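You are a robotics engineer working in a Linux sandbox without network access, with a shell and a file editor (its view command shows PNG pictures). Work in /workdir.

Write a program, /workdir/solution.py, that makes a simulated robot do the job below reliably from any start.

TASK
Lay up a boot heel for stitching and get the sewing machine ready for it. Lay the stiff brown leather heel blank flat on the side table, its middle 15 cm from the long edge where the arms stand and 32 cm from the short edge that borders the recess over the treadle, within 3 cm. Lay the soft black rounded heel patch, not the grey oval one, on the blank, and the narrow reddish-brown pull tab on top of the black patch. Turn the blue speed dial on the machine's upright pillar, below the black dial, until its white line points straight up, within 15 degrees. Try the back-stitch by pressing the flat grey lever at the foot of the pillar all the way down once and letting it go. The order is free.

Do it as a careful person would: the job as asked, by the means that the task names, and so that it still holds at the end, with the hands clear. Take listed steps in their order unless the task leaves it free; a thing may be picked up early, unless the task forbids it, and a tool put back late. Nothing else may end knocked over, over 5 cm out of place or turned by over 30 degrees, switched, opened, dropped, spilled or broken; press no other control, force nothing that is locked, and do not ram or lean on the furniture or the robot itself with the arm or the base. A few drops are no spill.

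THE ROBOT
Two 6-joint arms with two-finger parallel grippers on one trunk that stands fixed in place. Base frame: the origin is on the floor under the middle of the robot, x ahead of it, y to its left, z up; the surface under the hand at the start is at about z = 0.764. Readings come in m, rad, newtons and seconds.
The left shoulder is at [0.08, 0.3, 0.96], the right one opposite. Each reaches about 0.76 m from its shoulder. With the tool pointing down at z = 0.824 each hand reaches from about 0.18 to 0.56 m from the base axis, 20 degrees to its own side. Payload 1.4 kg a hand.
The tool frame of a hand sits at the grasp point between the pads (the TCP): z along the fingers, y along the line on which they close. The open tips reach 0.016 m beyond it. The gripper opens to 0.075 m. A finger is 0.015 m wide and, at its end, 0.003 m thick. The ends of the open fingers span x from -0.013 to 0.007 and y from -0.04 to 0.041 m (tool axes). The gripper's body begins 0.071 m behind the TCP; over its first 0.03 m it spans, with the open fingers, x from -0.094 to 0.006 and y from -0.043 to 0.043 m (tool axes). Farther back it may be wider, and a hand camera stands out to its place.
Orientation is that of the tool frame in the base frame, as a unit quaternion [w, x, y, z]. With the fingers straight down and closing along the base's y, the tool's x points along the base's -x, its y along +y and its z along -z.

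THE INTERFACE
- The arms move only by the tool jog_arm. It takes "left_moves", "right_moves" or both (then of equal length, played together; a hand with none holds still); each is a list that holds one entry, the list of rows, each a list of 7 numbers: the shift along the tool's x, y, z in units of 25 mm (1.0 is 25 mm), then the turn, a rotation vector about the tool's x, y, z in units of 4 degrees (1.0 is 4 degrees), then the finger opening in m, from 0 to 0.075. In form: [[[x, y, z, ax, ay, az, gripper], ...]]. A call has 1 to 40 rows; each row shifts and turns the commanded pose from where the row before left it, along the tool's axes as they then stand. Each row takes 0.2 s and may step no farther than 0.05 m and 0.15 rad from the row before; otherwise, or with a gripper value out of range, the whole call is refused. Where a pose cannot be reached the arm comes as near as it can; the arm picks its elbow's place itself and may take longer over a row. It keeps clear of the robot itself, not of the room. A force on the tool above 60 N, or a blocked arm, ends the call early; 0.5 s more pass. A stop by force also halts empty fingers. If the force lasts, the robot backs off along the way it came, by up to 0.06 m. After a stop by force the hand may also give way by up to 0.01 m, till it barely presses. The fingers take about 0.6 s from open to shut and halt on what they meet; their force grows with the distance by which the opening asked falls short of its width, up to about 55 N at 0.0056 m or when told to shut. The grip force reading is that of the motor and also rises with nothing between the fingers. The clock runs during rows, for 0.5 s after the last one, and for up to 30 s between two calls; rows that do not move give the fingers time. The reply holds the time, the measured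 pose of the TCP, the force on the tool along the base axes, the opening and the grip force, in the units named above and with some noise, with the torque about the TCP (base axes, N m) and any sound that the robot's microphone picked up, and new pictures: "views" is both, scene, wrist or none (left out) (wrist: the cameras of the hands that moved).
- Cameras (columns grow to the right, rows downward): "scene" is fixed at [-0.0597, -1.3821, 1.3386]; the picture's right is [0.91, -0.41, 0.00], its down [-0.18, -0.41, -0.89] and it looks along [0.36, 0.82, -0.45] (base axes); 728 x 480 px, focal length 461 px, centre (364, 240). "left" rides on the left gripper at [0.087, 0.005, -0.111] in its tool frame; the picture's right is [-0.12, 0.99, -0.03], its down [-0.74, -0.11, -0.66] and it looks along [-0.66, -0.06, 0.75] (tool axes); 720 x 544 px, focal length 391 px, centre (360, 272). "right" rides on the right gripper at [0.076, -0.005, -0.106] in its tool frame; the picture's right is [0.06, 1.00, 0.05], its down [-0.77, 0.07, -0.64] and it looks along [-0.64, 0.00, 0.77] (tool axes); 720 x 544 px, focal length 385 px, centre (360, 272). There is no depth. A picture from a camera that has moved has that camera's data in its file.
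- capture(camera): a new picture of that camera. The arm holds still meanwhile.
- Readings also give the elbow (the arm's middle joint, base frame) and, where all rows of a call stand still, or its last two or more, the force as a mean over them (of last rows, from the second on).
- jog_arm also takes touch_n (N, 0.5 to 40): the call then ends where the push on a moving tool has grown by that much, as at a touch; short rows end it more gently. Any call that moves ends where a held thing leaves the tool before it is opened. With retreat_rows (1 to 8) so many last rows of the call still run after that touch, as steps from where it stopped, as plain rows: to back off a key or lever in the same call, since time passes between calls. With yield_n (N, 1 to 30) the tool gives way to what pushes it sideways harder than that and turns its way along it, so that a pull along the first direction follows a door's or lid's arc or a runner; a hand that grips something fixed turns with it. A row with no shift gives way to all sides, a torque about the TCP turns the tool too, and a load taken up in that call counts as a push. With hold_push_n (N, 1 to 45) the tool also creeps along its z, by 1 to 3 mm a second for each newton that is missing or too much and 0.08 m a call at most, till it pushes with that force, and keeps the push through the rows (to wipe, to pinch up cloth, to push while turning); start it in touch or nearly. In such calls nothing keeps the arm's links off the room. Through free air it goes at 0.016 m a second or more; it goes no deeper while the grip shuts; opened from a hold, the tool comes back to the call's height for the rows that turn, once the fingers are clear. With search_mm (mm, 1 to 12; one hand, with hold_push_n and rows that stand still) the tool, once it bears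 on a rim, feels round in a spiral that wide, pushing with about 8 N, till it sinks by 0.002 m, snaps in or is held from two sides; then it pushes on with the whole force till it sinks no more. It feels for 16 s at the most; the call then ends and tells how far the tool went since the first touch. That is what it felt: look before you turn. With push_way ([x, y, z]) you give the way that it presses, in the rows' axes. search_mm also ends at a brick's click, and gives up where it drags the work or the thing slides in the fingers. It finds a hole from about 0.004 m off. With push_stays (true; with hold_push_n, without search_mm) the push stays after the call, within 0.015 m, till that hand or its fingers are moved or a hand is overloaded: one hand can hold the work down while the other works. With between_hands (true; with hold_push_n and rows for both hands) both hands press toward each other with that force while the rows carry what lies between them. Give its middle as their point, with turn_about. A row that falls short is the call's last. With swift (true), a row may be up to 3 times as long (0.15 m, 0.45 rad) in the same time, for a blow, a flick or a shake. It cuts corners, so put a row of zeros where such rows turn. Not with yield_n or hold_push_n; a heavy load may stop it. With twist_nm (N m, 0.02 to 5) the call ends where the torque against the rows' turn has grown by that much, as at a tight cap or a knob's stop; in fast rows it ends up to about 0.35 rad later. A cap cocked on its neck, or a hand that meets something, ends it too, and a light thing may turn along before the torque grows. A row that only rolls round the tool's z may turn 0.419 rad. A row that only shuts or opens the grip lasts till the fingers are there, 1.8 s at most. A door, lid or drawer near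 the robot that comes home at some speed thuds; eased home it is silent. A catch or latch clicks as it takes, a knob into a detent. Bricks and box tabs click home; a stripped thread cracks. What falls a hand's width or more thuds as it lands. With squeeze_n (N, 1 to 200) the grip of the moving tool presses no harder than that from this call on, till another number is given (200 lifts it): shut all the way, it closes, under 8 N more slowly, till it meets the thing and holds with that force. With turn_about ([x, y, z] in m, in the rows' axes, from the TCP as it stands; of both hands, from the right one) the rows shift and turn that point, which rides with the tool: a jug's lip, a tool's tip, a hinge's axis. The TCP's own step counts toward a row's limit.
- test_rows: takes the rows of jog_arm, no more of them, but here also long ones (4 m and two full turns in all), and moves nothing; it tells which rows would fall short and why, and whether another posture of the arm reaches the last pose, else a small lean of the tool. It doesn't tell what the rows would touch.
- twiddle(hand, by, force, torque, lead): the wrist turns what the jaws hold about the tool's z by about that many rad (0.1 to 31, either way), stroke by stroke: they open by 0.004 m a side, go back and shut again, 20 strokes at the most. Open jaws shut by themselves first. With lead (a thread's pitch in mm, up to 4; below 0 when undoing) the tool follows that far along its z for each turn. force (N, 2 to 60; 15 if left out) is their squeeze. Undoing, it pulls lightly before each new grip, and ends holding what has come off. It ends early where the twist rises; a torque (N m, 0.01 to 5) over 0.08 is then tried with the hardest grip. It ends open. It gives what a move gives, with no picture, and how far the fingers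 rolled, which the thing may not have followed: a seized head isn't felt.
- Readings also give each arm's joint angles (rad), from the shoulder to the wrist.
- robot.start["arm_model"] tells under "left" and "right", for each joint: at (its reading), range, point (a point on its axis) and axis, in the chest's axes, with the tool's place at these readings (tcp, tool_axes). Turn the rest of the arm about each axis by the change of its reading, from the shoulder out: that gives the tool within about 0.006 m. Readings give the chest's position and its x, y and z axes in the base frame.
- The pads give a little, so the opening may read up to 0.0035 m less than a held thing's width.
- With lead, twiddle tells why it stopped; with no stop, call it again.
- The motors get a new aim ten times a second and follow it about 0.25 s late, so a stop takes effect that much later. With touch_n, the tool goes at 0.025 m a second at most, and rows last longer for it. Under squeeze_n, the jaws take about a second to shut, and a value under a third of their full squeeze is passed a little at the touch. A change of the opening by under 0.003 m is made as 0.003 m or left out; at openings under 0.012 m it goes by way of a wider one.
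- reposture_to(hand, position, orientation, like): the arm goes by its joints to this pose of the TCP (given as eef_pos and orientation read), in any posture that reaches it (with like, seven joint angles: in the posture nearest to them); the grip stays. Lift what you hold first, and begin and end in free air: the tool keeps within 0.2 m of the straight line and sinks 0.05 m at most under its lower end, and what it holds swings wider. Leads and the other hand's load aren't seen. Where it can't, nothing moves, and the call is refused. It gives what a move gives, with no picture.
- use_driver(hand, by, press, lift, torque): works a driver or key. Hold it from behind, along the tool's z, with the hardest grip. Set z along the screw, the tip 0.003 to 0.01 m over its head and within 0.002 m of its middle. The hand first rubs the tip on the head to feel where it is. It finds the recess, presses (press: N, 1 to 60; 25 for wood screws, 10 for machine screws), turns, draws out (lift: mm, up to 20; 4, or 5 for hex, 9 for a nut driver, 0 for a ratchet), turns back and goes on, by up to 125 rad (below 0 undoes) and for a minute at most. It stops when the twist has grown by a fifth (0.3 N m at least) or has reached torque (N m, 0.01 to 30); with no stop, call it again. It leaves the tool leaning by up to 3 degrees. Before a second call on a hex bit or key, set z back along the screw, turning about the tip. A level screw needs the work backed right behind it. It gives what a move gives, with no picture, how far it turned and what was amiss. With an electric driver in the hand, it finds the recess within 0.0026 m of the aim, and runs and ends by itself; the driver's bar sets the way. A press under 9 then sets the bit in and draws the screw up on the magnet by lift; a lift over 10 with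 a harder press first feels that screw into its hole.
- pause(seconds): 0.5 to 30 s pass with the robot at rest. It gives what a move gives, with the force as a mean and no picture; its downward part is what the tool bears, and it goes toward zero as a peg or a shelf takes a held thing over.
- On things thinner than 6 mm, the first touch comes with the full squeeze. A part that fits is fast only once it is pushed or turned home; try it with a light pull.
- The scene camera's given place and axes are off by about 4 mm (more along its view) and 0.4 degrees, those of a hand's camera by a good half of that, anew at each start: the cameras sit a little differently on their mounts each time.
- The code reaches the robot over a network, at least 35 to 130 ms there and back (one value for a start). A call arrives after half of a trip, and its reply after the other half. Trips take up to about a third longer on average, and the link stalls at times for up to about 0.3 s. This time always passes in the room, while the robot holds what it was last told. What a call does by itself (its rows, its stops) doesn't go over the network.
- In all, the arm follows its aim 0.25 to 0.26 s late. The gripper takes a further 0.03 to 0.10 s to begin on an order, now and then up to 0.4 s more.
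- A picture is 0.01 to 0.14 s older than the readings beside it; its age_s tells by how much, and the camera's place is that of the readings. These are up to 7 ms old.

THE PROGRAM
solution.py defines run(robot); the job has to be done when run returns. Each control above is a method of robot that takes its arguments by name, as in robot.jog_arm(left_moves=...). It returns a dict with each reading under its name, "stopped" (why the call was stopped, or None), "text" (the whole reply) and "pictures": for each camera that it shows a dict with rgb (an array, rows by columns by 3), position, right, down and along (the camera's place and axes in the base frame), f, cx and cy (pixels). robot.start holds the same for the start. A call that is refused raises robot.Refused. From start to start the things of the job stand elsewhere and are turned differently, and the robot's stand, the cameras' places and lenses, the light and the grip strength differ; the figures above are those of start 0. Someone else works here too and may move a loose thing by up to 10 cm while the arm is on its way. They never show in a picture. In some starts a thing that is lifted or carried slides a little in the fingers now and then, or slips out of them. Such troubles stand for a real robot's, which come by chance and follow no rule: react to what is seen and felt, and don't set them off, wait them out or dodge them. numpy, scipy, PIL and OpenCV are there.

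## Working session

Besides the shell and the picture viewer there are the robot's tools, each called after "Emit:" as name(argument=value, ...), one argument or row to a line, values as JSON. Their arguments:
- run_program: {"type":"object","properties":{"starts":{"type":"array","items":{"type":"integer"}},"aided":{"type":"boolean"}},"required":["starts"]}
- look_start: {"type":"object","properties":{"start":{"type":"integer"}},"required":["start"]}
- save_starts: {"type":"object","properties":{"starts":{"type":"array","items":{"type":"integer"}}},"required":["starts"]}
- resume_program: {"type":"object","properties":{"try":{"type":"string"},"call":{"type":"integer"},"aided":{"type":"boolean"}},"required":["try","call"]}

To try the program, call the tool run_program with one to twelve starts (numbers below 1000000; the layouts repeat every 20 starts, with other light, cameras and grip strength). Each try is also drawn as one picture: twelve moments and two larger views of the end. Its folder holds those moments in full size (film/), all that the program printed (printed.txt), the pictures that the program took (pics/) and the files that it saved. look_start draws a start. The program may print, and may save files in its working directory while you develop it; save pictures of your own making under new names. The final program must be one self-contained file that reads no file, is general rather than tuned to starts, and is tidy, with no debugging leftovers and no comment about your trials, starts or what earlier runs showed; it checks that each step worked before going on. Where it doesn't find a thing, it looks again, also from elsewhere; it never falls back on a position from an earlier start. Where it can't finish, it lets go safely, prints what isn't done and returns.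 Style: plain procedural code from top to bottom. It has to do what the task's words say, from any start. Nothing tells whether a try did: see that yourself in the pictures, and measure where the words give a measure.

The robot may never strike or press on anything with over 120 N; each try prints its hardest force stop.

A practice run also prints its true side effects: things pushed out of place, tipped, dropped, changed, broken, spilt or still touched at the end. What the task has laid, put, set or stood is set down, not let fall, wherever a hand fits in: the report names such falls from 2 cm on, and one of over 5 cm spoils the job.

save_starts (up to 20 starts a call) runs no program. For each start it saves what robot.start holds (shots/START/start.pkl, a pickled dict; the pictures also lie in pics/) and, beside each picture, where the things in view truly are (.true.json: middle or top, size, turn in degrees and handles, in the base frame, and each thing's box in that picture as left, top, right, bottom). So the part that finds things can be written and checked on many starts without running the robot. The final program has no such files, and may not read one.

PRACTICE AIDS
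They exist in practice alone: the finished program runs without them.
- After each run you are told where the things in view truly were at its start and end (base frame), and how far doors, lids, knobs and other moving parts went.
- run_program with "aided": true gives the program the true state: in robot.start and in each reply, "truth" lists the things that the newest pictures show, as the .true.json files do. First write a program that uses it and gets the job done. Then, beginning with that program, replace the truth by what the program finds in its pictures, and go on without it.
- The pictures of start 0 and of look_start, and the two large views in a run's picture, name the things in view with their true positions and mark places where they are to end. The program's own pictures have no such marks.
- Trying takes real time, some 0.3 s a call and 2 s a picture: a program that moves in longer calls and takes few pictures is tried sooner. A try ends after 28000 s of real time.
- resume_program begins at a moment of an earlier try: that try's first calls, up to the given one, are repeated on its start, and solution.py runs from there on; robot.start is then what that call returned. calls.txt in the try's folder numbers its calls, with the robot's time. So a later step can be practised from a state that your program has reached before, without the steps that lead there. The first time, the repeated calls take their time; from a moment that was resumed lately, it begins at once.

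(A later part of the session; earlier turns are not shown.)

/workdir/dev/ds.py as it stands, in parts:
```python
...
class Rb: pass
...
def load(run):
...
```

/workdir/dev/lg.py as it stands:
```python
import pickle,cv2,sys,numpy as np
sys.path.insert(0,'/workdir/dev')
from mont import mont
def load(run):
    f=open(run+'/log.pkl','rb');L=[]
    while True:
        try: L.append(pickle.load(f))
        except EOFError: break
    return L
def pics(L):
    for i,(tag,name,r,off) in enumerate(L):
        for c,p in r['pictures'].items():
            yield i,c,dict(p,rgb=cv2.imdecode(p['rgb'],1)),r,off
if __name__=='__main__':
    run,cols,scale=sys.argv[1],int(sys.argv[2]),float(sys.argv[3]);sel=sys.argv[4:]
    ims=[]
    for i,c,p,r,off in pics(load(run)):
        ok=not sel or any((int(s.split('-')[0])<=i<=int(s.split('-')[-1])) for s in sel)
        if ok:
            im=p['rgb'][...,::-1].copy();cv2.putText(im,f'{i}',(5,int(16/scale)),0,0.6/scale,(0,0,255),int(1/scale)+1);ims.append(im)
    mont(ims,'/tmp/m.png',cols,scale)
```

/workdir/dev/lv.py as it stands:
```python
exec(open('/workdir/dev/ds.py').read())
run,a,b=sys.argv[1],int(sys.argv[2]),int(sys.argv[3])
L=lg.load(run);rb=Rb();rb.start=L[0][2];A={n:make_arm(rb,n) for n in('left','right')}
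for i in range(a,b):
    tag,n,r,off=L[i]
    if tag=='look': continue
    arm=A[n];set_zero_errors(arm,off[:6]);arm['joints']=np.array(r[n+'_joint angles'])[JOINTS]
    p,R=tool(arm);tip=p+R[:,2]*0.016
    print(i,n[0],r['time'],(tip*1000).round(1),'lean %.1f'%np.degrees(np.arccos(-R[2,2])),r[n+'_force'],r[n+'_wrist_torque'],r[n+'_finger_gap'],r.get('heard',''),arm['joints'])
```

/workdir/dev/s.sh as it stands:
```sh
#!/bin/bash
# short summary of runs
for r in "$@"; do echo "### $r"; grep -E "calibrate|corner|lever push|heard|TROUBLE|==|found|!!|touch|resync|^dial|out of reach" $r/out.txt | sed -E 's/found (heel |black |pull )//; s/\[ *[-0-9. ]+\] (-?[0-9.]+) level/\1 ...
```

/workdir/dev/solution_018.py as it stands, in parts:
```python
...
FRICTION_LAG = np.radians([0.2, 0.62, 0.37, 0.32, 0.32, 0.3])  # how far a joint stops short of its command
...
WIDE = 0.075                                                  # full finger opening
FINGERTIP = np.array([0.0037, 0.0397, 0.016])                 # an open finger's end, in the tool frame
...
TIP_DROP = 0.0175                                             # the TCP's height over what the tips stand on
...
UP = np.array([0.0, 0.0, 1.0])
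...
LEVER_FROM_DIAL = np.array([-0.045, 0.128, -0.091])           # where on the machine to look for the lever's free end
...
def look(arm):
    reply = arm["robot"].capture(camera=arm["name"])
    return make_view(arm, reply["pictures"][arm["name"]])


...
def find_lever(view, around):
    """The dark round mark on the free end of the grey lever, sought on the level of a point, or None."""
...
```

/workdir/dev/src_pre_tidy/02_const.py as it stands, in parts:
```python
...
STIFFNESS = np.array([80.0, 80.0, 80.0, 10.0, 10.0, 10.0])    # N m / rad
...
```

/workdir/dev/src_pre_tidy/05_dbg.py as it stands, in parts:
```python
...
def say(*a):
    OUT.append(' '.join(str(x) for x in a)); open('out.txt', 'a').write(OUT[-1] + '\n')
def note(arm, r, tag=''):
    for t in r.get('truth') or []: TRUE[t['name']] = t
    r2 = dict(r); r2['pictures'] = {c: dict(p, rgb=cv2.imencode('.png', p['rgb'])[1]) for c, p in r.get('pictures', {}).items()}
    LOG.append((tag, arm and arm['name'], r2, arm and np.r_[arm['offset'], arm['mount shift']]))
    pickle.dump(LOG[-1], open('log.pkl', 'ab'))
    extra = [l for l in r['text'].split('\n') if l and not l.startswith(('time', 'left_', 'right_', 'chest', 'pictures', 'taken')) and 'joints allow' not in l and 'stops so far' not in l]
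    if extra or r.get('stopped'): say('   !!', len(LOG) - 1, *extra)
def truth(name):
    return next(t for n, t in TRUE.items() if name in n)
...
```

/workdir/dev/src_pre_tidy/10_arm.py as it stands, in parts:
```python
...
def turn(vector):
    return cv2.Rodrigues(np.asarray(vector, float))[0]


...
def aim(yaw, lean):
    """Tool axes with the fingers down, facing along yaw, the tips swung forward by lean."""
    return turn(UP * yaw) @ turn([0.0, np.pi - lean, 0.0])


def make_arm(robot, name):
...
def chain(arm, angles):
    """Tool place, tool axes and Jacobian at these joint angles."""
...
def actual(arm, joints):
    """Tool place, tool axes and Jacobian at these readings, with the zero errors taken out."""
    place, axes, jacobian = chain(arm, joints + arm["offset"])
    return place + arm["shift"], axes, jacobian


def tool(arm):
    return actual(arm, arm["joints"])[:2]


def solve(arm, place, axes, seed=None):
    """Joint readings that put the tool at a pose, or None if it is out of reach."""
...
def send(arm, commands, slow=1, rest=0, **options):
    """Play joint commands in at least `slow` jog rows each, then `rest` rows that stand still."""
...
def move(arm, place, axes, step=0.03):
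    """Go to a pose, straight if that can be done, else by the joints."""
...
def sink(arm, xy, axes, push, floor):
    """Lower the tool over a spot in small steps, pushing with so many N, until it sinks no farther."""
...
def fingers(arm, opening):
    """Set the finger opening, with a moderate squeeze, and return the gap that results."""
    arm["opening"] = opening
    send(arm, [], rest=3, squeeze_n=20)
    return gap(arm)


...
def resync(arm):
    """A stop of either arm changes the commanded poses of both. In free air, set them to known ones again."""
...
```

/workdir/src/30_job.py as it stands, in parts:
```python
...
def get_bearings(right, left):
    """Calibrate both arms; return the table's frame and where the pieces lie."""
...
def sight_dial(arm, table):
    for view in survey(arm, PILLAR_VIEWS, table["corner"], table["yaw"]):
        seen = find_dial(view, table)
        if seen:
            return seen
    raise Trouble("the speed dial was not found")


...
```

View /tmp/m.png

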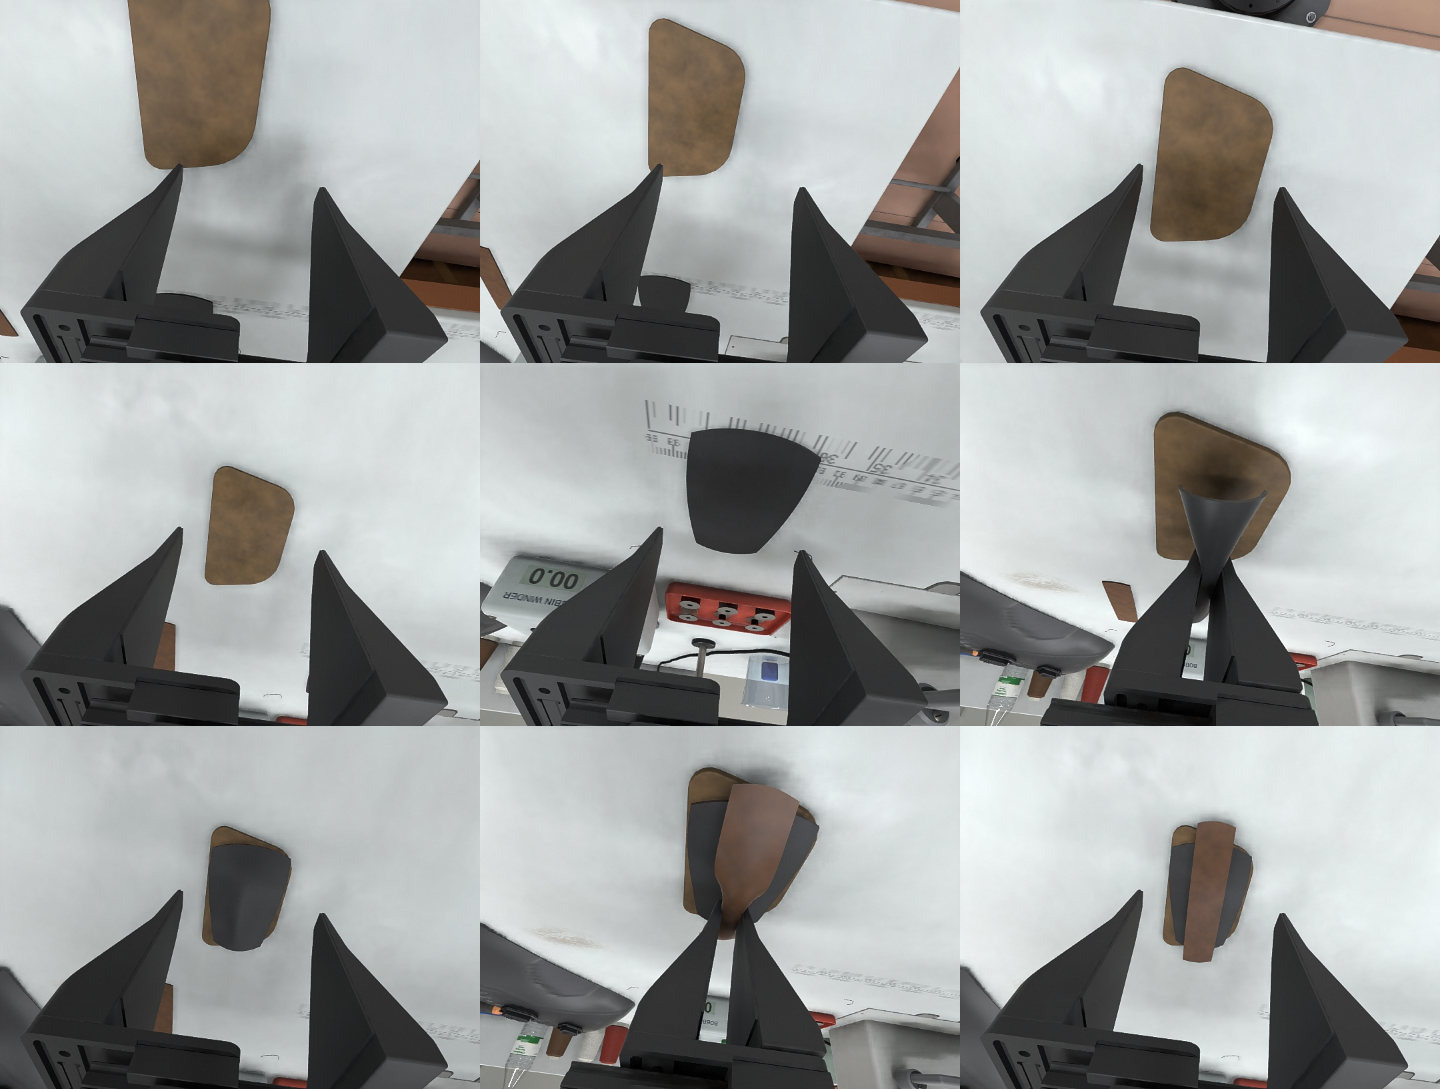

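Emit:
run_program(
  starts=[415,419],
  aided=true,
)

```text
start 415: the program ran to its end; ended at 289 s after 152 calls; force stops 0; side effects: none; picture: runs/019_start415/film.png
truly, at the start (base frame, m): speed dial middle [0.587, 0.142, 0.938], turned to 55.0 degrees (shut -60.0, open 60.0); reverse lever middle [0.558, 0.201, 0.84], turned to -0.0 degrees (shut 0.0, open 14.0); flat heel counter blank middle [0.262, 0.038, 0.765], turned -5.0 degrees; front of the side table top [0.218, -0.543, 0.763], turned -95.0 degrees; black heel patch middle [0.47, -0.023, 0.764], its own corners [[0.429, 0.01, 0.764], [0.424, -0.049, 0.764], [0.511, -0.049, 0.764], [0.515, -0.005, 0.764]], 100% lying open; brown pull tab middle [0.461, -0.233, 0.764], its own corners [[0.4, -0.214, 0.764], [0.398, -0.241, 0.764], [0.522, -0.252, 0.764], [0.524, -0.225, 0.764]], 100% lying open; boot buckle middle [0.583, -0.426, 0.825], turned -59.0 degrees; grey toe patch middle [0.203, -0.421, 0.764], its own corners [[0.161, -0.388, 0.764], [0.161, -0.454, 0.764], [0.246, -0.444, 0.764], [0.246, -0.399, 0.764]], 100% lying open; stitch length dial middle [0.589, 0.172, 1.023], turned to 0.0 degrees (shut -60.0, open 60.0); boot buckle middle [0.667, -0.384, 0.829], turned -75.0 degrees; spare boot upper middle [0.643, -0.467, 0.791], its own corners [[0.394, -0.397, 0.768], [0.381, -0.645, 0.764], [0.891, -0.546, 0.764], [0.783, -0.332, 0.764]], 93% lying open; red bobbin middle [0.594, -0.059, 0.772], turned -100.0 degrees; white bobbin middle [0.635, -0.066, 0.772], turned -100.0 degrees; knee lifter middle [0.547, 0.264, 0.563], turned to -0.0 degrees (shut 0.0, open 14.0); grey bobbin middle [0.6, -0.021, 0.772], turned -100.0 degrees; black bobbin middle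 [0.607, 0.016, 0.772], turned -100.0 degrees
truly, at the end (base frame, m): speed dial middle [0.587, 0.142, 0.938], turned to -1.8 degrees (shut -60.0, open 60.0); reverse lever middle [0.558, 0.201, 0.84], turned to -0.0 degrees (shut 0.0, open 14.0); flat heel counter blank middle [0.267, -0.142, 0.765], turned -6.0 degrees; front of the side table top [0.218, -0.543, 0.763], turned -95.0 degrees; black heel patch middle [0.266, -0.143, 0.768], its own corners [[0.226, -0.109, 0.768], [0.22, -0.168, 0.768], [0.307, -0.169, 0.768], [0.311, -0.126, 0.768]], 100% lying open; brown pull tab middle [0.267, -0.145, 0.77], its own corners [[0.206, -0.125, 0.77], [0.203, -0.151, 0.77], [0.327, -0.165, 0.769], [0.33, -0.138, 0.77]], 100% lying open; grey toe patch middle [0.203, -0.421, 0.764], its own corners [[0.161, -0.388, 0.764], [0.161, -0.454, 0.764], [0.246, -0.444, 0.764], [0.246, -0.399, 0.764]], 100% lying open; boot buckle middle [0.583, -0.426, 0.825], turned -59.0 degrees; spare boot upper middle [0.643, -0.467, 0.791], its own corners [[0.394, -0.397, 0.768], [0.381, -0.645, 0.764], [0.891, -0.546, 0.764], [0.783, -0.332, 0.764]], 93% lying open; boot buckle middle [0.667, -0.384, 0.829], turned -75.0 degrees; stitch length dial middle [0.589, 0.172, 1.023], turned to 0.0 degrees (shut -60.0, open 60.0); black buckle strap middle [0.448, -0.714, 0.764], its own corners [[0.369, -0.693, 0.764], [0.367, -0.721, 0.764], [0.527, -0.734, 0.764], [0.53, -0.708, 0.764]], 100% lying open; boot buckle middle [0.578, 0.678, 0.814], turned -61.0 degrees; boot upper at the machine middle [0.64, 0.636, 0.781], its own corners [[0.415, 0.71, 0.709], [0.389, 0.46, 0.722], [0.886, 0.552, 0.768], [0.781, 0.768, 0.764]], 93% lying open; tan test scrap middle [0.41, -0.801, 0.764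], its own corners [[0.372, -0.756, 0.764], [0.358, -0.828, 0.764], [0.45, -0.841, 0.764], [0.462, -0.779, 0.764]], 100% lying open; nail brush middle [0.609, -0.733, 0.78], turned -47.0 degrees
truly, parts that move: speed dial turns from -60 (shut) to 60 (open) degrees: 55 at the start, -1.8 to 55 on the way, -1.8 at the end; reverse lever turns from 0 (shut) to 14 (open) degrees: -0 at the start, -0 to 12.6 on the way, -0 at the end; stitch length dial turns from -60 (shut) to 60 (open) degrees: 0 at the start, 0 to 0 on the way, 0 at the end; knee lifter turns from 0 (shut) to 14 (open) degrees: -0 at the start, -0 to -0 on the way, -0 at the end; winder spindle turns from 0 (shut) to 360 (open) degrees: 0 at the start, 0 to 0 on the way, 0 at the end; green winder key slides from 0 (shut) to 2 (open) mm: -0 at the start, -0 to -0 on the way, -0 at the end; handwheel turns from 0 (shut) to 360 (open) degrees: 0 at the start, 0 to 0 on the way, 0 at the end; hook cover turns from 0 (shut) to 120 (open) degrees: -0 at the start, -0 to -0 on the way, -0 at the end
All done.

start 419: the program ran to its end; ended at 245 s after 120 calls; force stops 0; side effects: none; picture: runs/019_start419/film.png
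truly, at the start (base frame, m): speed dial middle [0.663, 0.073, 0.935], turned to 55.0 degrees (shut -60.0, open 60.0); reverse lever middle [0.631, 0.131, 0.837], turned to -0.0 degrees (shut 0.0, open 14.0); flat heel counter blank middle [0.357, -0.042, 0.762], turned -2.0 degrees; front of the side table top [0.328, -0.629, 0.76], turned -92.0 degrees; black heel patch middle [0.554, -0.098, 0.761], its own corners [[0.512, -0.066, 0.761], [0.51, -0.126, 0.761], [0.597, -0.121, 0.761], [0.598, -0.078, 0.761]], 100% lying open; brown pull tab middle [0.556, -0.308, 0.761], its own corners [[0.494, -0.292, 0.761], [0.493, -0.319, 0.761], [0.618, -0.324, 0.761], [0.619, -0.297, 0.761]], 100% lying open; grey toe patch middle [0.308, -0.508, 0.761], its own corners [[0.264, -0.477, 0.761], [0.267, -0.544, 0.761], [0.352, -0.529, 0.761], [0.35, -0.484, 0.761]], 100% lying open; winder spindle middle [0.699, -0.248, 0.822], turned to 0.0 degrees (shut 0.0, open 360.0); green winder key middle [0.689, -0.188, 0.819], slid to -0.0 (shut 0.0, open 0.002); boot buckle middle [0.688, -0.494, 0.822], turned -56.0 degrees; stitch length dial middle [0.663, 0.103, 1.02], turned to 0.0 degrees (shut -60.0, open 60.0); grey bobbin middle [0.694, -0.085, 0.769], turned -92.0 degrees; boot buckle middle [0.627, 0.608, 0.811], turned -58.0 degrees; boot upper at the machine middle [0.692, 0.569, 0.778], its own corners [[0.463, 0.632, 0.706], [0.449, 0.381, 0.719], [0.941, 0.497, 0.765], [0.826, 0.708, 0.761]], 93% lying open; red bobbin dish middle [0.715, -0.086, 0.767], turned -92.0 degrees; boot buckle middle [0.769, -0.448, 0.826], turned -72.0 degrees
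truly, at the end (base frame, m): speed dial middle [0.663, 0.073, 0.935], turned to -0.1 degrees (shut -60.0, open 60.0); reverse lever middle [0.631, 0.131, 0.837], turned to -0.0 degrees (shut 0.0, open 14.0); flat heel counter blank middle [0.368, -0.228, 0.762], turned -2.0 degrees; front of the side table top [0.328, -0.629, 0.76], turned -92.0 degrees; black heel patch middle [0.368, -0.227, 0.765], its own corners [[0.325, -0.197, 0.765], [0.324, -0.256, 0.765], [0.411, -0.249, 0.765], [0.411, -0.206, 0.765]], 100% lying open; brown pull tab middle [0.368, -0.227, 0.767], its own corners [[0.306, -0.212, 0.767], [0.305, -0.239, 0.767], [0.43, -0.242, 0.767], [0.431, -0.215, 0.767]], 100% lying open; grey toe patch middle [0.308, -0.508, 0.761], its own corners [[0.264, -0.477, 0.761], [0.267, -0.544, 0.761], [0.352, -0.529, 0.761], [0.35, -0.484, 0.761]], 100% lying open; boot buckle middle [0.627, 0.608, 0.811], turned -58.0 degrees; boot buckle middle [0.688, -0.494, 0.822], turned -56.0 degrees; boot upper at the machine middle [0.692, 0.569, 0.778], its own corners [[0.463, 0.632, 0.706], [0.449, 0.381, 0.719], [0.941, 0.497, 0.765], [0.826, 0.708, 0.761]], 93% lying open; winder spindle middle [0.699, -0.248, 0.822], turned to 0.0 degrees (shut 0.0, open 360.0); spare boot upper middle [0.75, -0.532, 0.788], its own corners [[0.498, -0.474, 0.765], [0.497, -0.723, 0.761], [1.001, -0.599, 0.761], [0.883, -0.391, 0.761]], 93% lying open
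truly, parts that move: speed dial turns from -60 (shut) to 60 (open) degrees: 55 at the start, -0.1 to 55 on the way, -0.1 at the end; reverse lever turns from 0 (shut) to 14 (open) degrees: -0 at the start, -0 to 14 on the way, -0 at the end; winder spindle turns from 0 (shut) to 360 (open) degrees: 0 at the start, 0 to 0 on the way, 0 at the end; green winder key slides from 0 (shut) to 2 (open) mm: -0 at the start, -0 to -0 on the way, -0 at the end; stitch length dial turns from -60 (shut) to 60 (open) degrees: 0 at the start, 0 to 0 on the way, 0 at the end; power switch turns from -12 (shut) to 12 (open) degrees: 12 at the start, 12 to 12 on the way, 12 at the end; handwheel turns from 0 (shut) to 360 (open) degrees: 0 at the start, 0 to 0 on the way, 0 at the end; hook cover turns from 0 (shut) to 120 (open) degrees: -0 at the start, -0 to -0 on the way, -0 at the end
All done.
```

```bash
cd /workdir && dev/s.sh runs/019*; grep -n "lever\|!!" runs/019_start415/out.txt | cut -c1-260
```

```text
### runs/019_start415
cal 4, 6, 2 w2.4;corner .51 .156 .194 -7.0 goal .2659 -.1419; tab .83 -8 err -1. -1. ; patch .80 -8 err . -1. ; blank .68 -8 err . 4. -5.0;cal 5, 10, 2 w2.4;D54.8;D53.5;D.3;L0:2.8(3.0N);L1.5:3.0;L3:3.8(7.6N);L5:5.2(10.3N);L8:6.4(12.3N);L12:10.2(15.4N);L16:18.2(19.8N);L20:34.9(27.0N);L25:41.1(30.2N);L30:50.9(37.8N); !! 76 heard: thud stopped in row 3 (left hand): the arm was blocked (hand on something outside);resync;resync
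== 0 heel blank -> .2659 -.1419 None right lean -18; blank .95 -6 err -1.5 1.3 -5.0;touch -.2; blank 1.01 -7 err -2.2 .5 -6.0
== 1 black patch -> .4144 .0011 None right lean 18; patch .99 -5 err -.3 1.4 ;touch -.1; patch .99 -7 err -.1 2.2 
== 2 black patch -> .2648 -.1415 heel blank right lean -3; patch .99 -7 err 1.7 -.1 ;touch -1.8; blank .73 -7 err -. -.2 -6.0; patch .95 -7 err -2.1 -.3 ; blank .68 -7 err -1.3 -.5 -6.0
== 3 pull tab -> .2639 -.1433 black patch right lean -3; tab .92 -6 err -.9 -2. ;touch -1.3; patch .62 -6 err -1.6 1.5 ; tab .83 -7 err -3.4 .1 ; patch .80 -7 err -2.2 -.2 ; blank .66 -7 err -1.6 -.4 -6.0;
### runs/019_start419
cal 6, 2, 3 w2.6;corner .77 .222 .094 -1.0 goal .3664 -.2286; tab .87 0 err 2. 4. ; patch .88 0 err -2. 4. ; blank .79 -4 err -3. 2. -2.0;cal 10, 6, 3, 2 w3.7;D54.1;D52.0;D-1.1;L0:2.9(2.0N);L1.5:14.2; !! 59 heard: thud;L3:34.9(7.5N);L5:34.6(8.6N);L8:35.2(11.8N)
== 0 heel blank -> .3664 -.2286 None right lean 0; blank .90 -1 err -4.9 .5 -2.0;touch -.7; blank 1.00 -0 err -2.1 .8 -2.0
== 1 black patch -> .3659 -.2272 heel blank right lean 24; patch .83 -1 err -3.3 4.3 ;touch -1.7; blank .71 -0 err -1.9 -1.1 -2.0; patch .91 0 err -3.7 -1. ; blank .66 -0 err -1.5 -.8 -2.0
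== 2 pull tab -> .3643 -.228 black patch right lean 24; tab .97 -1 err .9 .2 ;touch -.9; patch .55 0 err 2. .1 ; tab .90 -0 err -2.7 -1.3 ; patch .76 1 err -4. -1.2 ; blank .62 -0 err -1.4 -.9 -2.0;
19:lever contrast 2.07 [-1.5 -1.   0. ]
22:lever push 0 travel 2.8 [0.3487 0.1473] [2.9, -0.2, 3.0]
23:lever push 1.5 travel 3.0 [0.7431 0.1558] [2.1, -0.1, 6.2]
24:lever push 3 travel 3.8 [ 0.5152 -0.4121] [-0.7, 0.9, 7.6]
25:lever push 5 travel 5.2 [ 0.0424 -0.9814] [-1.8, 1.1, 10.3]
26:lever push 8 travel 6.4 [-0.7786 -0.8563] [-3.7, 0.1, 12.3]
27:lever push 12 travel 10.2 [-1.4299  0.0052] [-3.2, 0.8, 15.4]
28:lever push 16 travel 18.2 [-3.0242 -0.8421] [-3.8, 0.6, 19.8]
29:lever push 20 travel 34.9 [-7.009  -1.3268] [-4.3, 0.1, 27.0]
30:lever push 25 travel 41.1 [-7.5478 -0.5612] [-5.1, 0.1, 30.2]
31:lever push 30 travel 50.9 [-8.8629 -1.5023] [-6.5, -0.1, 37.8]
32:   !! 76 heard: thud stopped in row 3 (left hand): the arm was blocked (hand on something outside); the commanded pose is now the measured one
```

```bash
cd /workdir && sed -n 17,22p runs/019_start415/out.txt | cut -c1-200; python3 dev/lv.py runs/019_start415 46 80; ls runs/019_start415/film runs/018_start415/film
```

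```text
dial [424.9426   0.8474 173.7342] fit 0.027 angle 0.3 centroid 3.1
   true speed centre=[0.587, 0.142, 0.938] now=-1.8
lever contrast 2.07 [-1.5 -1.   0. ]
#46 move p=[0.5369 0.2753 0.8751] dp=[-0.8 -0.5  0.4] dr=[-0.3  0.3  0.4] F=[-1.   0.7  1.7] gap=0.0 gf=0.2
#47 move p=[0.5381 0.2765 0.8602] dp=[0.4 0.8 1.5] dr=[-0.3 -0.1 -0.1] F=[-0.2  0.1  3.6] gap=0.0 gf=0.0
lever push 0 travel 2.8 [0.3487 0.1473] [2.9, -0.2, 3.0]
46 l 86.6 [546.5 274.2 862.3] lean 37.0 [-1.0, 0.7, 1.7] [0.03, 0.09, -0.05] 0.0  [ 0.05  0.4   1.85  0.18  1.53 -0.11]
47 l 88.6 [547.7 275.4 847.5] lean 37.3 [-0.2, 0.1, 3.6] [0.05, 0.08, 0.01] 0.0  [ 0.04  0.42  1.88  0.11  1.53 -0.1 ]
48 l 89.8 [547.7 274.7 847.2] lean 37.4 [2.9, -0.2, 3.0] [0.02, 0.12, 0.11] 0.0  [ 0.04  0.42  1.88  0.11  1.52 -0.11]
49 l 91.1 [547.7 274.1 846.1] lean 37.4 [-0.7, 0.5, 5.7] [0.04, 0.1, -0.02] 0.0  [ 0.05  0.42  1.89  0.11  1.52 -0.1 ]
50 l 92.3 [548.1 274.8 847.1] lean 37.6 [2.1, -0.1, 6.2] [-0.06, 0.22, 0.02] 0.0  [ 0.04  0.42  1.89  0.1   1.52 -0.1 ]
51 l 93.5 [547.9 274.1 846.2] lean 37.5 [-0.7, 0.9, 7.6] [-0.07, 0.1, 0.03] 0.0  [ 0.04  0.42  1.89  0.1   1.52 -0.1 ]
52 l 94.7 [547.  274.7 844.6] lean 37.2 [-4.4, 1.1, 8.7] [0.02, 0.11, 0.0] 0.0  [ 0.04  0.43  1.89  0.1   1.52 -0.1 ]
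53 l 95.9 [547.4 273.6 844.9] lean 37.4 [-1.8, 1.1, 10.3] [0.0, 0.13, -0.05] 0.0  [ 0.05  0.43  1.89  0.1   1.52 -0.1 ]
54 l 97.1 [546.6 274.8 843.6] lean 37.3 [-5.4, -0.5, 10.6] [-0.05, 0.11, 0.09] 0.0  [ 0.04  0.43  1.89  0.1   1.52 -0.1 ]
55 l 98.3 [546.5 273.7 843.6] lean 37.3 [-3.7, 0.1, 12.3] [0.0, 0.12, 0.02] 0.0  [ 0.05  0.43  1.89  0.1   1.52 -0.1 ]
56 l 99.5 [545.9 274.6 841.6] lean 37.1 [-4.2, -0.3, 14.7] [0.03, 0.09, -0.02] 0.0  [ 0.04  0.43  1.9   0.1   1.52 -0.1 ]
57 l 100.7 [545.6 274.6 840.4] lean 37.1 [-2.4, -0.2, 14.6] [-0.04, 0.06, -0.01] 0.0  [ 0.04  0.43  1.9   0.09  1.52 -0.1 ]
58 l 102.0 [545.8 274.6 839.8] lean 37.1 [-3.2, 0.8, 15.4] [-0.07, 0.1, -0.01] 0.0  [ 0.04  0.43  1.9   0.09  1.52 -0.1 ]
59 l 103.2 [544.1 274.7 835.1] lean 36.7 [-0.3, -0.2, 18.0] [-0.01, 0.17, 0.03] 0.0  [ 0.04  0.44  1.9   0.08  1.52 -0.1 ]
60 l 104.4 [544.5 274.8 832.6] lean 36.8 [-2.7, -0.8, 19.5] [0.02, 0.11, 0.07] 0.0  [ 0.04  0.45  1.91  0.07  1.52 -0.1 ]
61 l 105.6 [544.2 273.7 831.7] lean 36.7 [-3.8, 0.6, 19.8] [-0.09, 0.1, -0.06] 0.0  [ 0.05  0.45  1.91  0.07  1.52 -0.1 ]
62 l 106.8 [541.6 275.  825.3] lean 36.2 [-3.4, 0.4, 22.0] [-0.02, 0.16, 0.02] 0.0  [ 0.04  0.46  1.92  0.06  1.52 -0.1 ]
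63 l 108.0 [540.8 273.6 821.6] lean 36.0 [-3.4, 0.3, 23.2] [-0.03, 0.11, 0.01] 0.0  [ 0.05  0.46  1.93  0.05  1.52 -0.1 ]
64 l 109.2 [540.5 275.  818.5] lean 35.9 [-4.0, -0.2, 25.0] [0.0, 0.11, 0.03] 0.0  [ 0.04  0.47  1.93  0.04  1.52 -0.1 ]
65 l 110.4 [540.1 273.6 816.5] lean 35.8 [-5.2, -0.1, 25.3] [-0.01, 0.13, -0.04] 0.0  [ 0.05  0.47  1.93  0.04  1.52 -0.1 ]
66 l 111.6 [539.8 274.7 815.4] lean 35.8 [-4.5, -0.5, 26.5] [-0.05, 0.1, -0.02] 0.0  [ 0.04  0.47  1.93  0.04  1.52 -0.1 ]
67 l 112.8 [540.  273.2 814.8] lean 35.9 [-4.3, 0.1, 27.0] [-0.05, 0.14, 0.0] 0.0  [ 0.05  0.48  1.94  0.03  1.52 -0.1 ]
68 l 114.1 [539.3 274.7 811.5] lean 35.7 [-3.1, -1.0, 28.9] [-0.05, 0.11, -0.04] 0.0  [ 0.04  0.48  1.94  0.02  1.52 -0.1 ]
69 l 115.3 [539.5 273.  809.5] lean 35.8 [-5.9, 0.5, 29.5] [0.0, 0.07, 0.0] 0.0  [ 0.05  0.49  1.94  0.01  1.52 -0.1 ]
70 l 116.5 [539.3 274.  808.6] lean 35.4 [-5.1, 0.1, 30.2] [-0.14, 0.16, -0.1] 0.0  [ 0.04  0.49  1.94  0.02  1.52 -0.1 ]
71 l 117.7 [538.8 273.7 803.7] lean 35.4 [-0.9, 0.3, 33.3] [-0.08, 0.17, 0.03] 0.0  [ 0.04  0.5   1.95  0.    1.51 -0.1 ]
72 l 118.9 [537.7 273.3 801. ] lean 35.6 [-4.7, -0.3, 34.9] [-0.09, 0.12, -0.01] 0.0  [ 0.04  0.5   1.96 -0.01  1.51 -0.1 ]
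73 l 120.1 [538.  273.5 799.8] lean 35.2 [-9.5, -0.8, 35.0] [-0.09, 0.06, 0.04] 0.0  [ 0.04  0.51  1.95 -0.    1.51 -0.1 ]
74 l 121.3 [537.4 271.  798.5] lean 35.2 [-6.9, 1.5, 37.0] [-0.07, 0.13, -0.03] 0.0  [ 0.05  0.51  1.95 -0.01  1.51 -0.1 ]
75 l 122.5 [538.  272.9 798.8] lean 35.3 [-6.5, -0.1, 37.8] [-0.11, 0.15, 0.02] 0.0  [ 0.04  0.51  1.95 -0.01  1.51 -0.1 ]
76 l 124.2 [570.6 271.7 837.9] lean 44.3 [-5.4, 1.0, 13.5] [0.0, 0.05, -0.03] 0.0 thud [ 0.04  0.46  1.94 -0.11  1.5  -0.1 ]
77 l 127.1 [522.2 274.3 849.4] lean 27.8 [-2.2, 0.5, -2.3] [0.01, -0.09, 0.0] 0.0  [ 0.05  0.44  1.77  0.37  1.53 -0.1 ]
78 l 128.8 [522.9 274.3 850.4] lean 28.1 [1.7, 0.4, -1.4] [-0.02, 0.01, -0.02] 0.0745  [ 0.05  0.44  1.77  0.37  1.53 -0.1 ]
79 r 129.6 [ 329.  -418.6  933. ] lean 0.4 [1.3, 0.2, -0.2] [0.02, -0.02, 0.02] 0.0749  [-0.36  0.27  1.65  1.25  1.55 -0.41]
runs/018_start415/film:
00_0s.png
01_19s.png
02_45s.png
03_62s.png
04_84s.png
05_102s.png
06_121s.png
07_147s.png
08_175s.png
09_210s.png
10_252s.png
11_283s.png

runs/019_start415/film:
00_0s.png
01_19s.png
02_45s.png
03_62s.png
04_85s.png
05_102s.png
06_127s.png
07_151s.png
08_179s.png
09_215s.png
10_258s.png
11_289s.png
```

```bash
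cd /workdir; cat dev/ds.py; cat dev/inj.py | head -40; cat > /tmp/r.py <<'EOF'
exec(open('/workdir/dev/ds.py').read())
L=lg.load('runs/019_start415');rb=Rb();rb.start=L[0][2];arm=make_arm(rb,'left')
for tip in [(0.547,0.275),(0.535,0.31),(0.59,0.19),(0.63,0.2),(0.63,0.3),(0.64,0.17)]:
    for lean in (0.2,0.3,0.4,0.5,0.65):
        ax=aim(0,lean); out=[]
        for z in (0.90,0.85,0.80):
            q=solve(arm,np.r_[tip,z]-ax[:,2]*0.016,ax); out.append(q)
        q=out[-1]
        print(tip,lean,[o is not None for o in out], '' if q is None else ('q',q.round(2),'lead40',(-40*actual(arm,q)[2][2]/STIFFNESS).round(2), 'cart %.3f'%np.linalg.norm(chain(arm,q-40*actual(arm,q)[2][2]/STIFFNESS)[0]-chain(arm,q)[0])))
EOF
python3 /tmp/r.py
```

```text
# offline access to logged runs with the program's own functions
import sys,glob,os,pickle
sys.path.insert(0,'/workdir/dev')
import lg
for f in ['00_head','02_const','10_arm','20_see','22_find','24_machine']:
    if os.path.exists(f'/workdir/src/{f}.py'): exec(compile(open(f'/workdir/src/{f}.py').read(),f,'exec'))
np.set_printoptions(precision=2,suppress=True,linewidth=200)
def say(*a): 
    if os.environ.get('V'): print(*a)
def note(*a): pass
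def against(*a): return ""
class Rb: pass
ARM=None
RUNS=sorted(glob.glob('/workdir/runs/009_*'))
def load(run):
    L=lg.load(run);rb=Rb();rb.start=L[0][2]
    arms={n:make_arm(rb,n) for n in ('left','right')};T={};V=[]
    for i,(tag,name,r,off) in enumerate(L):
        for t in r.get('truth') or []: T[t['name']]=t
        for c,p in r['pictures'].items():
            if c=='scene': continue
            V.append(dict(i=i,tag=tag,name=c,pic=dict(p,rgb=cv2.imdecode(p['rgb'],1)),joints=np.array(r[c+'_joint angles'])[JOINTS],T=dict(T),r=r))
    return arms,V
def tr(T,name): return next(t for n,t in T.items() if name in n)
def views(arms,V,name,tags):
    out=[]
    for v in V:
        if v['name']==name and v['tag'].startswith(tags):
            arms[name]['joints']=v['joints'];w=make_view(arms[name],v['pic']);w.update(T=v['T'],tag=v['tag'],i=v['i'],raw=v['pic']['rgb']);out.append(w)
    return out
def prep(run):
    arms,V=load(run);W={}
    for n in arms:
        W[n]=views(arms,V,n,('start','survey'));find_fingers(arms[n],W[n])
    h=calibrate(list(arms.values()),W['right']+W['left'],0.76)
    return arms,V,W,h
def cached(run):
    f='/tmp/prep_'+os.path.basename(run)+'.pkl'
    arms,V=load(run);W={n:views(arms,V,n,('start','survey')) for n in arms}
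    if not os.path.exists(f):
        a,_,_,h=prep(run);pickle.dump(({n:{k:a[n][k] for k in ('offset','shift','mount shift','hand mask')} for n in a},h),open(f,'wb'))
    a,h=pickle.load(open(f,'rb'))
    for n in a: arms[n].update(a[n])
    return arms,V,W,h
def frame(V):
    T=V[-1]['T'];y=np.radians(tr([v for v in V if any('blank' in n for n in v['T'])][0]['T'],'blank')['yaw']);o=np.array(tr(T,'reverse')['pivot']);o[2]=tr(T,'blank')['foot_top_z'][0];return o,y,turn(UP*y)
def ortho(w,h,o=np.zeros(3),y=0,xr=(0.08,0.76),yr=(-0.62,0.4),cell=0.002):
    g=np.stack(np.meshgrid(np.arange(*xr,cell),np.arange(*yr,cell)),-1);g=spin(g,y)+o[:2]
    return cv2.remap(np.uint8(np.clip(w['rgb'][...,::-1]*220,0,255))*~w['arm']['hand mask'][...,None],np.float32(project(w,np.dstack([g,np.full(g.shape[:2],h)]))),None,1)

import os
RNG = np.random.default_rng(int.from_bytes(os.urandom(4), 'big'))
PLAN = {BLANK: [None], PATCH: [RNG.uniform(0.022, 0.07)], TAB: [RNG.uniform(0.022, 0.06)]}
_lay = lay
def lay(arm, table, name, target, base, lean, level):
    if PLAN[name] and (base or name == BLANK):
        d = PLAN[name].pop(); place, axes = tool(arm); way = place[:2] - target['xy']; n = np.linalg.norm(way)
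        share = RNG.uniform(0.3, 0.9) if d is None else d / n
        dy = RNG.uniform(-0.4, 0.4)
        say('!! INJECT', name, '%.0f mm %.0f deg' % (share * n * 1000, np.degrees(dy)))
        move(arm, np.r_[place[:2], level + PIECES[name]['lift']], axes, 0.005)
        move(arm, np.r_[target['xy'] + share * way, level + PIECES[name]['lift']], aim(target['yaw'] + dy, lean), 0.014)
        fingers(arm, WIDE)
        raise Trouble('injected')
    _lay(arm, table, name, target, base, lean, level)
PLAN[BLANK] = []
PLAN[PATCH] = [RNG.uniform(0.026, 0.05)]
def set_dial(*a): pass
def try_lever(*a): pass
(0.547, 0.275) 0.2 [True, True, True] ('q', array([0.05, 0.94, 1.09, 0.91, 1.58, 0.05]), 'lead40', array([ 0.  ,  0.23,  0.13,  0.02,  0.  , -0.  ]), 'cart 0.154')
(0.547, 0.275) 0.3 [True, True, True] ('q', array([0.05, 0.83, 1.3 , 0.71, 1.59, 0.05]), 'lead40', array([ 0.  ,  0.23,  0.13,  0.12, -0.  , -0.  ]), 'cart 0.170')
(0.547, 0.275) 0.4 [True, True, True] ('q', array([0.05, 0.74, 1.49, 0.51, 1.59, 0.05]), 'lead40', array([ 0.  ,  0.23,  0.14,  0.21, -0.  , -0.  ]), 'cart 0.190')
(0.547, 0.275) 0.5 [True, True, True] ('q', array([0.06, 0.66, 1.65, 0.33, 1.6 , 0.05]), 'lead40', array([ 0.  ,  0.23,  0.15,  0.31, -0.01, -0.  ]), 'cart 0.213')
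(0.547, 0.275) 0.65 [True, True, True] ('q', array([0.06, 0.58, 1.87, 0.04, 1.61, 0.05]), 'lead40', array([ 0.  ,  0.23,  0.16,  0.44, -0.01, -0.  ]), 'cart 0.249')
(0.535, 0.31) 0.2 [True, True, True] ('q', array([-0.02,  0.88,  1.2 ,  0.86,  1.57, -0.02]), 'lead40', array([-0.  ,  0.23,  0.12,  0.02, -0.  , -0.  ]), 'cart 0.148')
(0.535, 0.31) 0.3 [True, True, True] ('q', array([-0.02,  0.78,  1.39,  0.67,  1.56, -0.02]), 'lead40', array([-0.  ,  0.23,  0.13,  0.12,  0.  , -0.  ]), 'cart 0.165')
(0.535, 0.31) 0.4 [True, True, True] ('q', array([-0.02,  0.69,  1.57,  0.48,  1.56, -0.02]), 'lead40', array([-0.  ,  0.22,  0.14,  0.21,  0.  , -0.  ]), 'cart 0.186')
(0.535, 0.31) 0.5 [True, True, True] ('q', array([-0.02,  0.62,  1.72,  0.3 ,  1.56, -0.02]), 'lead40', array([-0.  ,  0.22,  0.15,  0.31,  0.  , -0.  ]), 'cart 0.209')
(0.535, 0.31) 0.65 [True, True, True] ('q', array([-0.03,  0.54,  1.93,  0.02,  1.56, -0.02]), 'lead40', array([-0.  ,  0.22,  0.15,  0.44,  0.01, -0.  ]), 'cart 0.245')
(0.59, 0.19) 0.2 [False, False, False] 
(0.59, 0.19) 0.3 [False, False, True] ('q', array([0.21, 1.11, 0.77, 0.96, 1.63, 0.2 ]), 'lead40', array([ 0.  ,  0.26,  0.14,  0.11, -0.01, -0.  ]), 'cart 0.192')
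(0.59, 0.19) 0.4 [True, True, True] ('q', array([0.22, 0.97, 1.07, 0.71, 1.65, 0.2 ]), 'lead40', array([ 0.  ,  0.26,  0.15,  0.21, -0.02, -0.  ]), 'cart 0.211')
(0.59, 0.19) 0.5 [True, True, True] ('q', array([0.22, 0.87, 1.29, 0.5 , 1.68, 0.2 ]), 'lead40', array([ 0.  ,  0.26,  0.16,  0.3 , -0.03, -0.  ]), 'cart 0.233')
(0.59, 0.19) 0.65 [True, True, True] ('q', array([0.24, 0.76, 1.55, 0.2 , 1.71, 0.19]), 'lead40', array([ 0.  ,  0.26,  0.16,  0.43, -0.05, -0.  ]), 'cart 0.267')
(0.63, 0.2) 0.2 [False, False, False] 
(0.63, 0.2) 0.3 [False, False, False] 
(0.63, 0.2) 0.4 [False, False, False] 
(0.63, 0.2) 0.5 [False, True, True] ('q', array([0.19, 1.04, 0.96, 0.65, 1.66, 0.17]), 'lead40', array([ 0.  ,  0.28,  0.16,  0.3 , -0.03, -0.  ]), 'cart 0.248')
(0.63, 0.2) 0.65 [True, True, True] ('q', array([0.2 , 0.9 , 1.29, 0.31, 1.69, 0.16]), 'lead40', array([ 0.  ,  0.27,  0.17,  0.43, -0.04, -0.  ]), 'cart 0.283')
(0.63, 0.3) 0.2 [False, False, False] 
(0.63, 0.3) 0.3 [False, False, False] 
(0.63, 0.3) 0.4 [False, False, True] ('q', array([-0.  ,  1.13,  0.75,  0.86,  1.57, -0.  ]), 'lead40', array([ 0.  ,  0.27,  0.15,  0.21,  0.  , -0.  ]), 'cart 0.223')
(0.63, 0.3) 0.5 [True, True, True] ('q', array([-0.  ,  0.99,  1.06,  0.59,  1.57, -0.  ]), 'lead40', array([ 0.  ,  0.27,  0.16,  0.31,  0.  , -0.  ]), 'cart 0.246')
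(0.63, 0.3) 0.65 [True, True, True] ('q', array([-0.  ,  0.86,  1.37,  0.26,  1.57, -0.  ]), 'lead40', array([ 0.  ,  0.27,  0.17,  0.44,  0.  , -0.  ]), 'cart 0.281')
(0.64, 0.17) 0.2 [False, False, False] 
(0.64, 0.17) 0.3 [False, False, False] 
(0.64, 0.17) 0.4 [False, False, False] 
(0.64, 0.17) 0.5 [False, False, True] ('q', array([0.24, 1.15, 0.75, 0.76, 1.68, 0.21]), 'lead40', array([ 0.  ,  0.28,  0.16,  0.3 , -0.03, -0.  ]), 'cart 0.254')
(0.64, 0.17) 0.65 [True, True, True] ('q', array([0.25, 0.97, 1.16, 0.38, 1.72, 0.2 ]), 'lead40', array([ 0.  ,  0.28,  0.17,  0.43, -0.05, -0.  ]), 'cart 0.289')
```

View /workdir/runs/019_start415/film/05_102s.png

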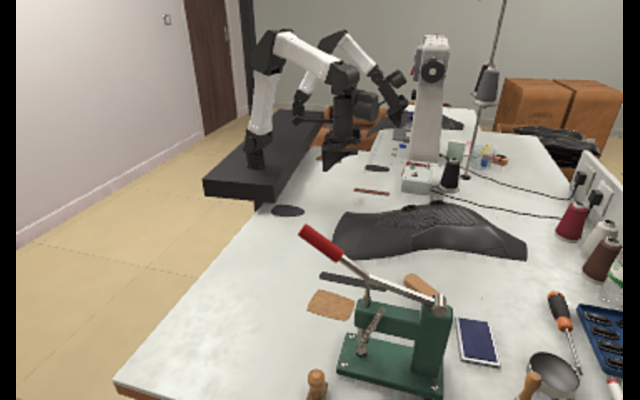

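```bash
cd /workdir
grep -n "push" src/10_arm.py src/30_job.py | cut -c1-170; cat > dev/lev.py <<'EOF'

TILT = [0.0]
def follow(arm, path, push=0.0, slow=1):
    commands, before, lead = [], arm["joints"], np.zeros(6)
    for joints in path:
        lead = np.clip(lead + (joints - before) / 0.001, -1, 1)
        commands.append(joints + lead * FRICTION_LAG + push * (np.array([TILT[0], 0, -1]) @ actual(arm, joints)[2][:3]) / STIFFNESS)
        before = joints
    arm['last lead'] = commands[-1] - arm['joints'], np.linalg.norm(chain(arm, commands[-1])[0] - chain(arm, arm['joints'])[0])
    send(arm, commands, slow)
def run(robot):
    right, left = make_arm(robot, "right"), make_arm(robot, "left")
    note(None, robot.start, 'start')
    right["other"], left["other"] = left, right
    table, spots = get_bearings(right, left)
    arm = left
    frame = turn(UP * table["yaw"])
    around = sight_dial(arm, table)[0] + frame @ LEVER_FROM_DIAL
    for lean, tilt in VARIANTS:
        say('!! VARIANT', lean, tilt)
        axes = aim(table["yaw"], lean); TILT[0] = tilt
        move(arm, around + frame @ [-0.02, 0.0, 0.06], axes)
        mark = find_lever(look(arm), around)
        if mark is None: continue
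        touch = np.r_[(mark - axes[:, 2] * FINGERTIP[2])[:2], mark[2] + TIP_DROP]
        fingers(arm, 0.0)
        move(arm, touch + 0.012 * UP, axes, 0.01)
        move(arm, touch - 0.004 * UP, axes, 0.005)
        try:
            for push in [0, 4, 8, 12, 16, 20, 24, 28, 31, 34, 37, 40, 43]:
                sink(arm, touch[:2], axes, push, touch[2] - 0.08)
                look(arm)
                say('lever push', push, 'travel %.1f' % ((touch[2] - tool(arm)[0][2]) * 1000), ((tool(arm)[0] - touch)[:2] * 1000).round(1), arm['reply']['left_force'], 'true', truth('reverse')['now'], arm['last lead'][0].round(2), '%.3f' % arm['last lead'][1])
        except Trouble as t:
            say('lever TROUBLE', push, t, arm['last lead'])
        move(arm, touch + 0.04 * UP, axes, 0.008)
        fingers(arm, WIDE)
        resync(arm)
VARIANTS = [(0.65, 0.15), (0.5, 0.0), (0.55, 0.1)]
EOF
python3 dev/build.py dev/lev.py; grep -n "def run" -A6 src/30_job.py
```

```text
src/10_arm.py:119:def follow(arm, path, push=0.0, slow=1):
src/10_arm.py:120:    """Run along joint readings. The commands lead by the friction lag and by the give for a downward push (N)."""
src/10_arm.py:124:        commands.append(joints + lead * FRICTION_LAG - push * actual(arm, joints)[2][2] / STIFFNESS)
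src/10_arm.py:164:def sink(arm, xy, axes, push, floor):
src/10_arm.py:165:    """Lower the tool over a spot in small steps, pushing with so many N, until it sinks no farther."""
src/10_arm.py:172:        follow(arm, [joints], push, slow=3)
src/10_arm.py:173:    if push == 4: show(f'sink {push}', arm, np.r_[xy, level], axes)  #DBG
src/30_job.py:84:    for push in LEVER_PUSHES:
src/30_job.py:87:            sink(arm, touch[:2], axes, push, touch[2] - LEVER_TRAVEL - 0.014 - 0.0006 * push)
src/30_job.py:91:        say('lever push', push, 'travel %.1f' % (travels[-1] * 1000), (tool(arm)[0] - touch)[:2] * 1000, arm['reply']['left_force'])  #DBG
src/30_job.py:94:            give = travels[-1] - np.interp(push - 10, LEVER_PUSHES[:len(travels)], travels, left=0.0)
src/30_job.py:95:            if give < 0.007 or push >= enough:
src/30_job.py:98:                enough = push + 4
src/30_job.py:247:    follow(arm, straight(arm, np.r_[press + shift, level - 0.002], axes, 0.005) or [arm["joints"]], push=2)
1070 lines
374:def run(robot):
375-    note(None, robot.start, 'start')  #DBG
376-    right, left = make_arm(robot, "right"), make_arm(robot, "left")
377-    right["other"], left["other"] = left, right
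378-    done = dict.fromkeys(["setting the speed dial", "trying the back-stitch", "laying up the heel"], False)
379-    found, bearings = attempt(get_bearings, [right, left], 2)
380-    if found:
```

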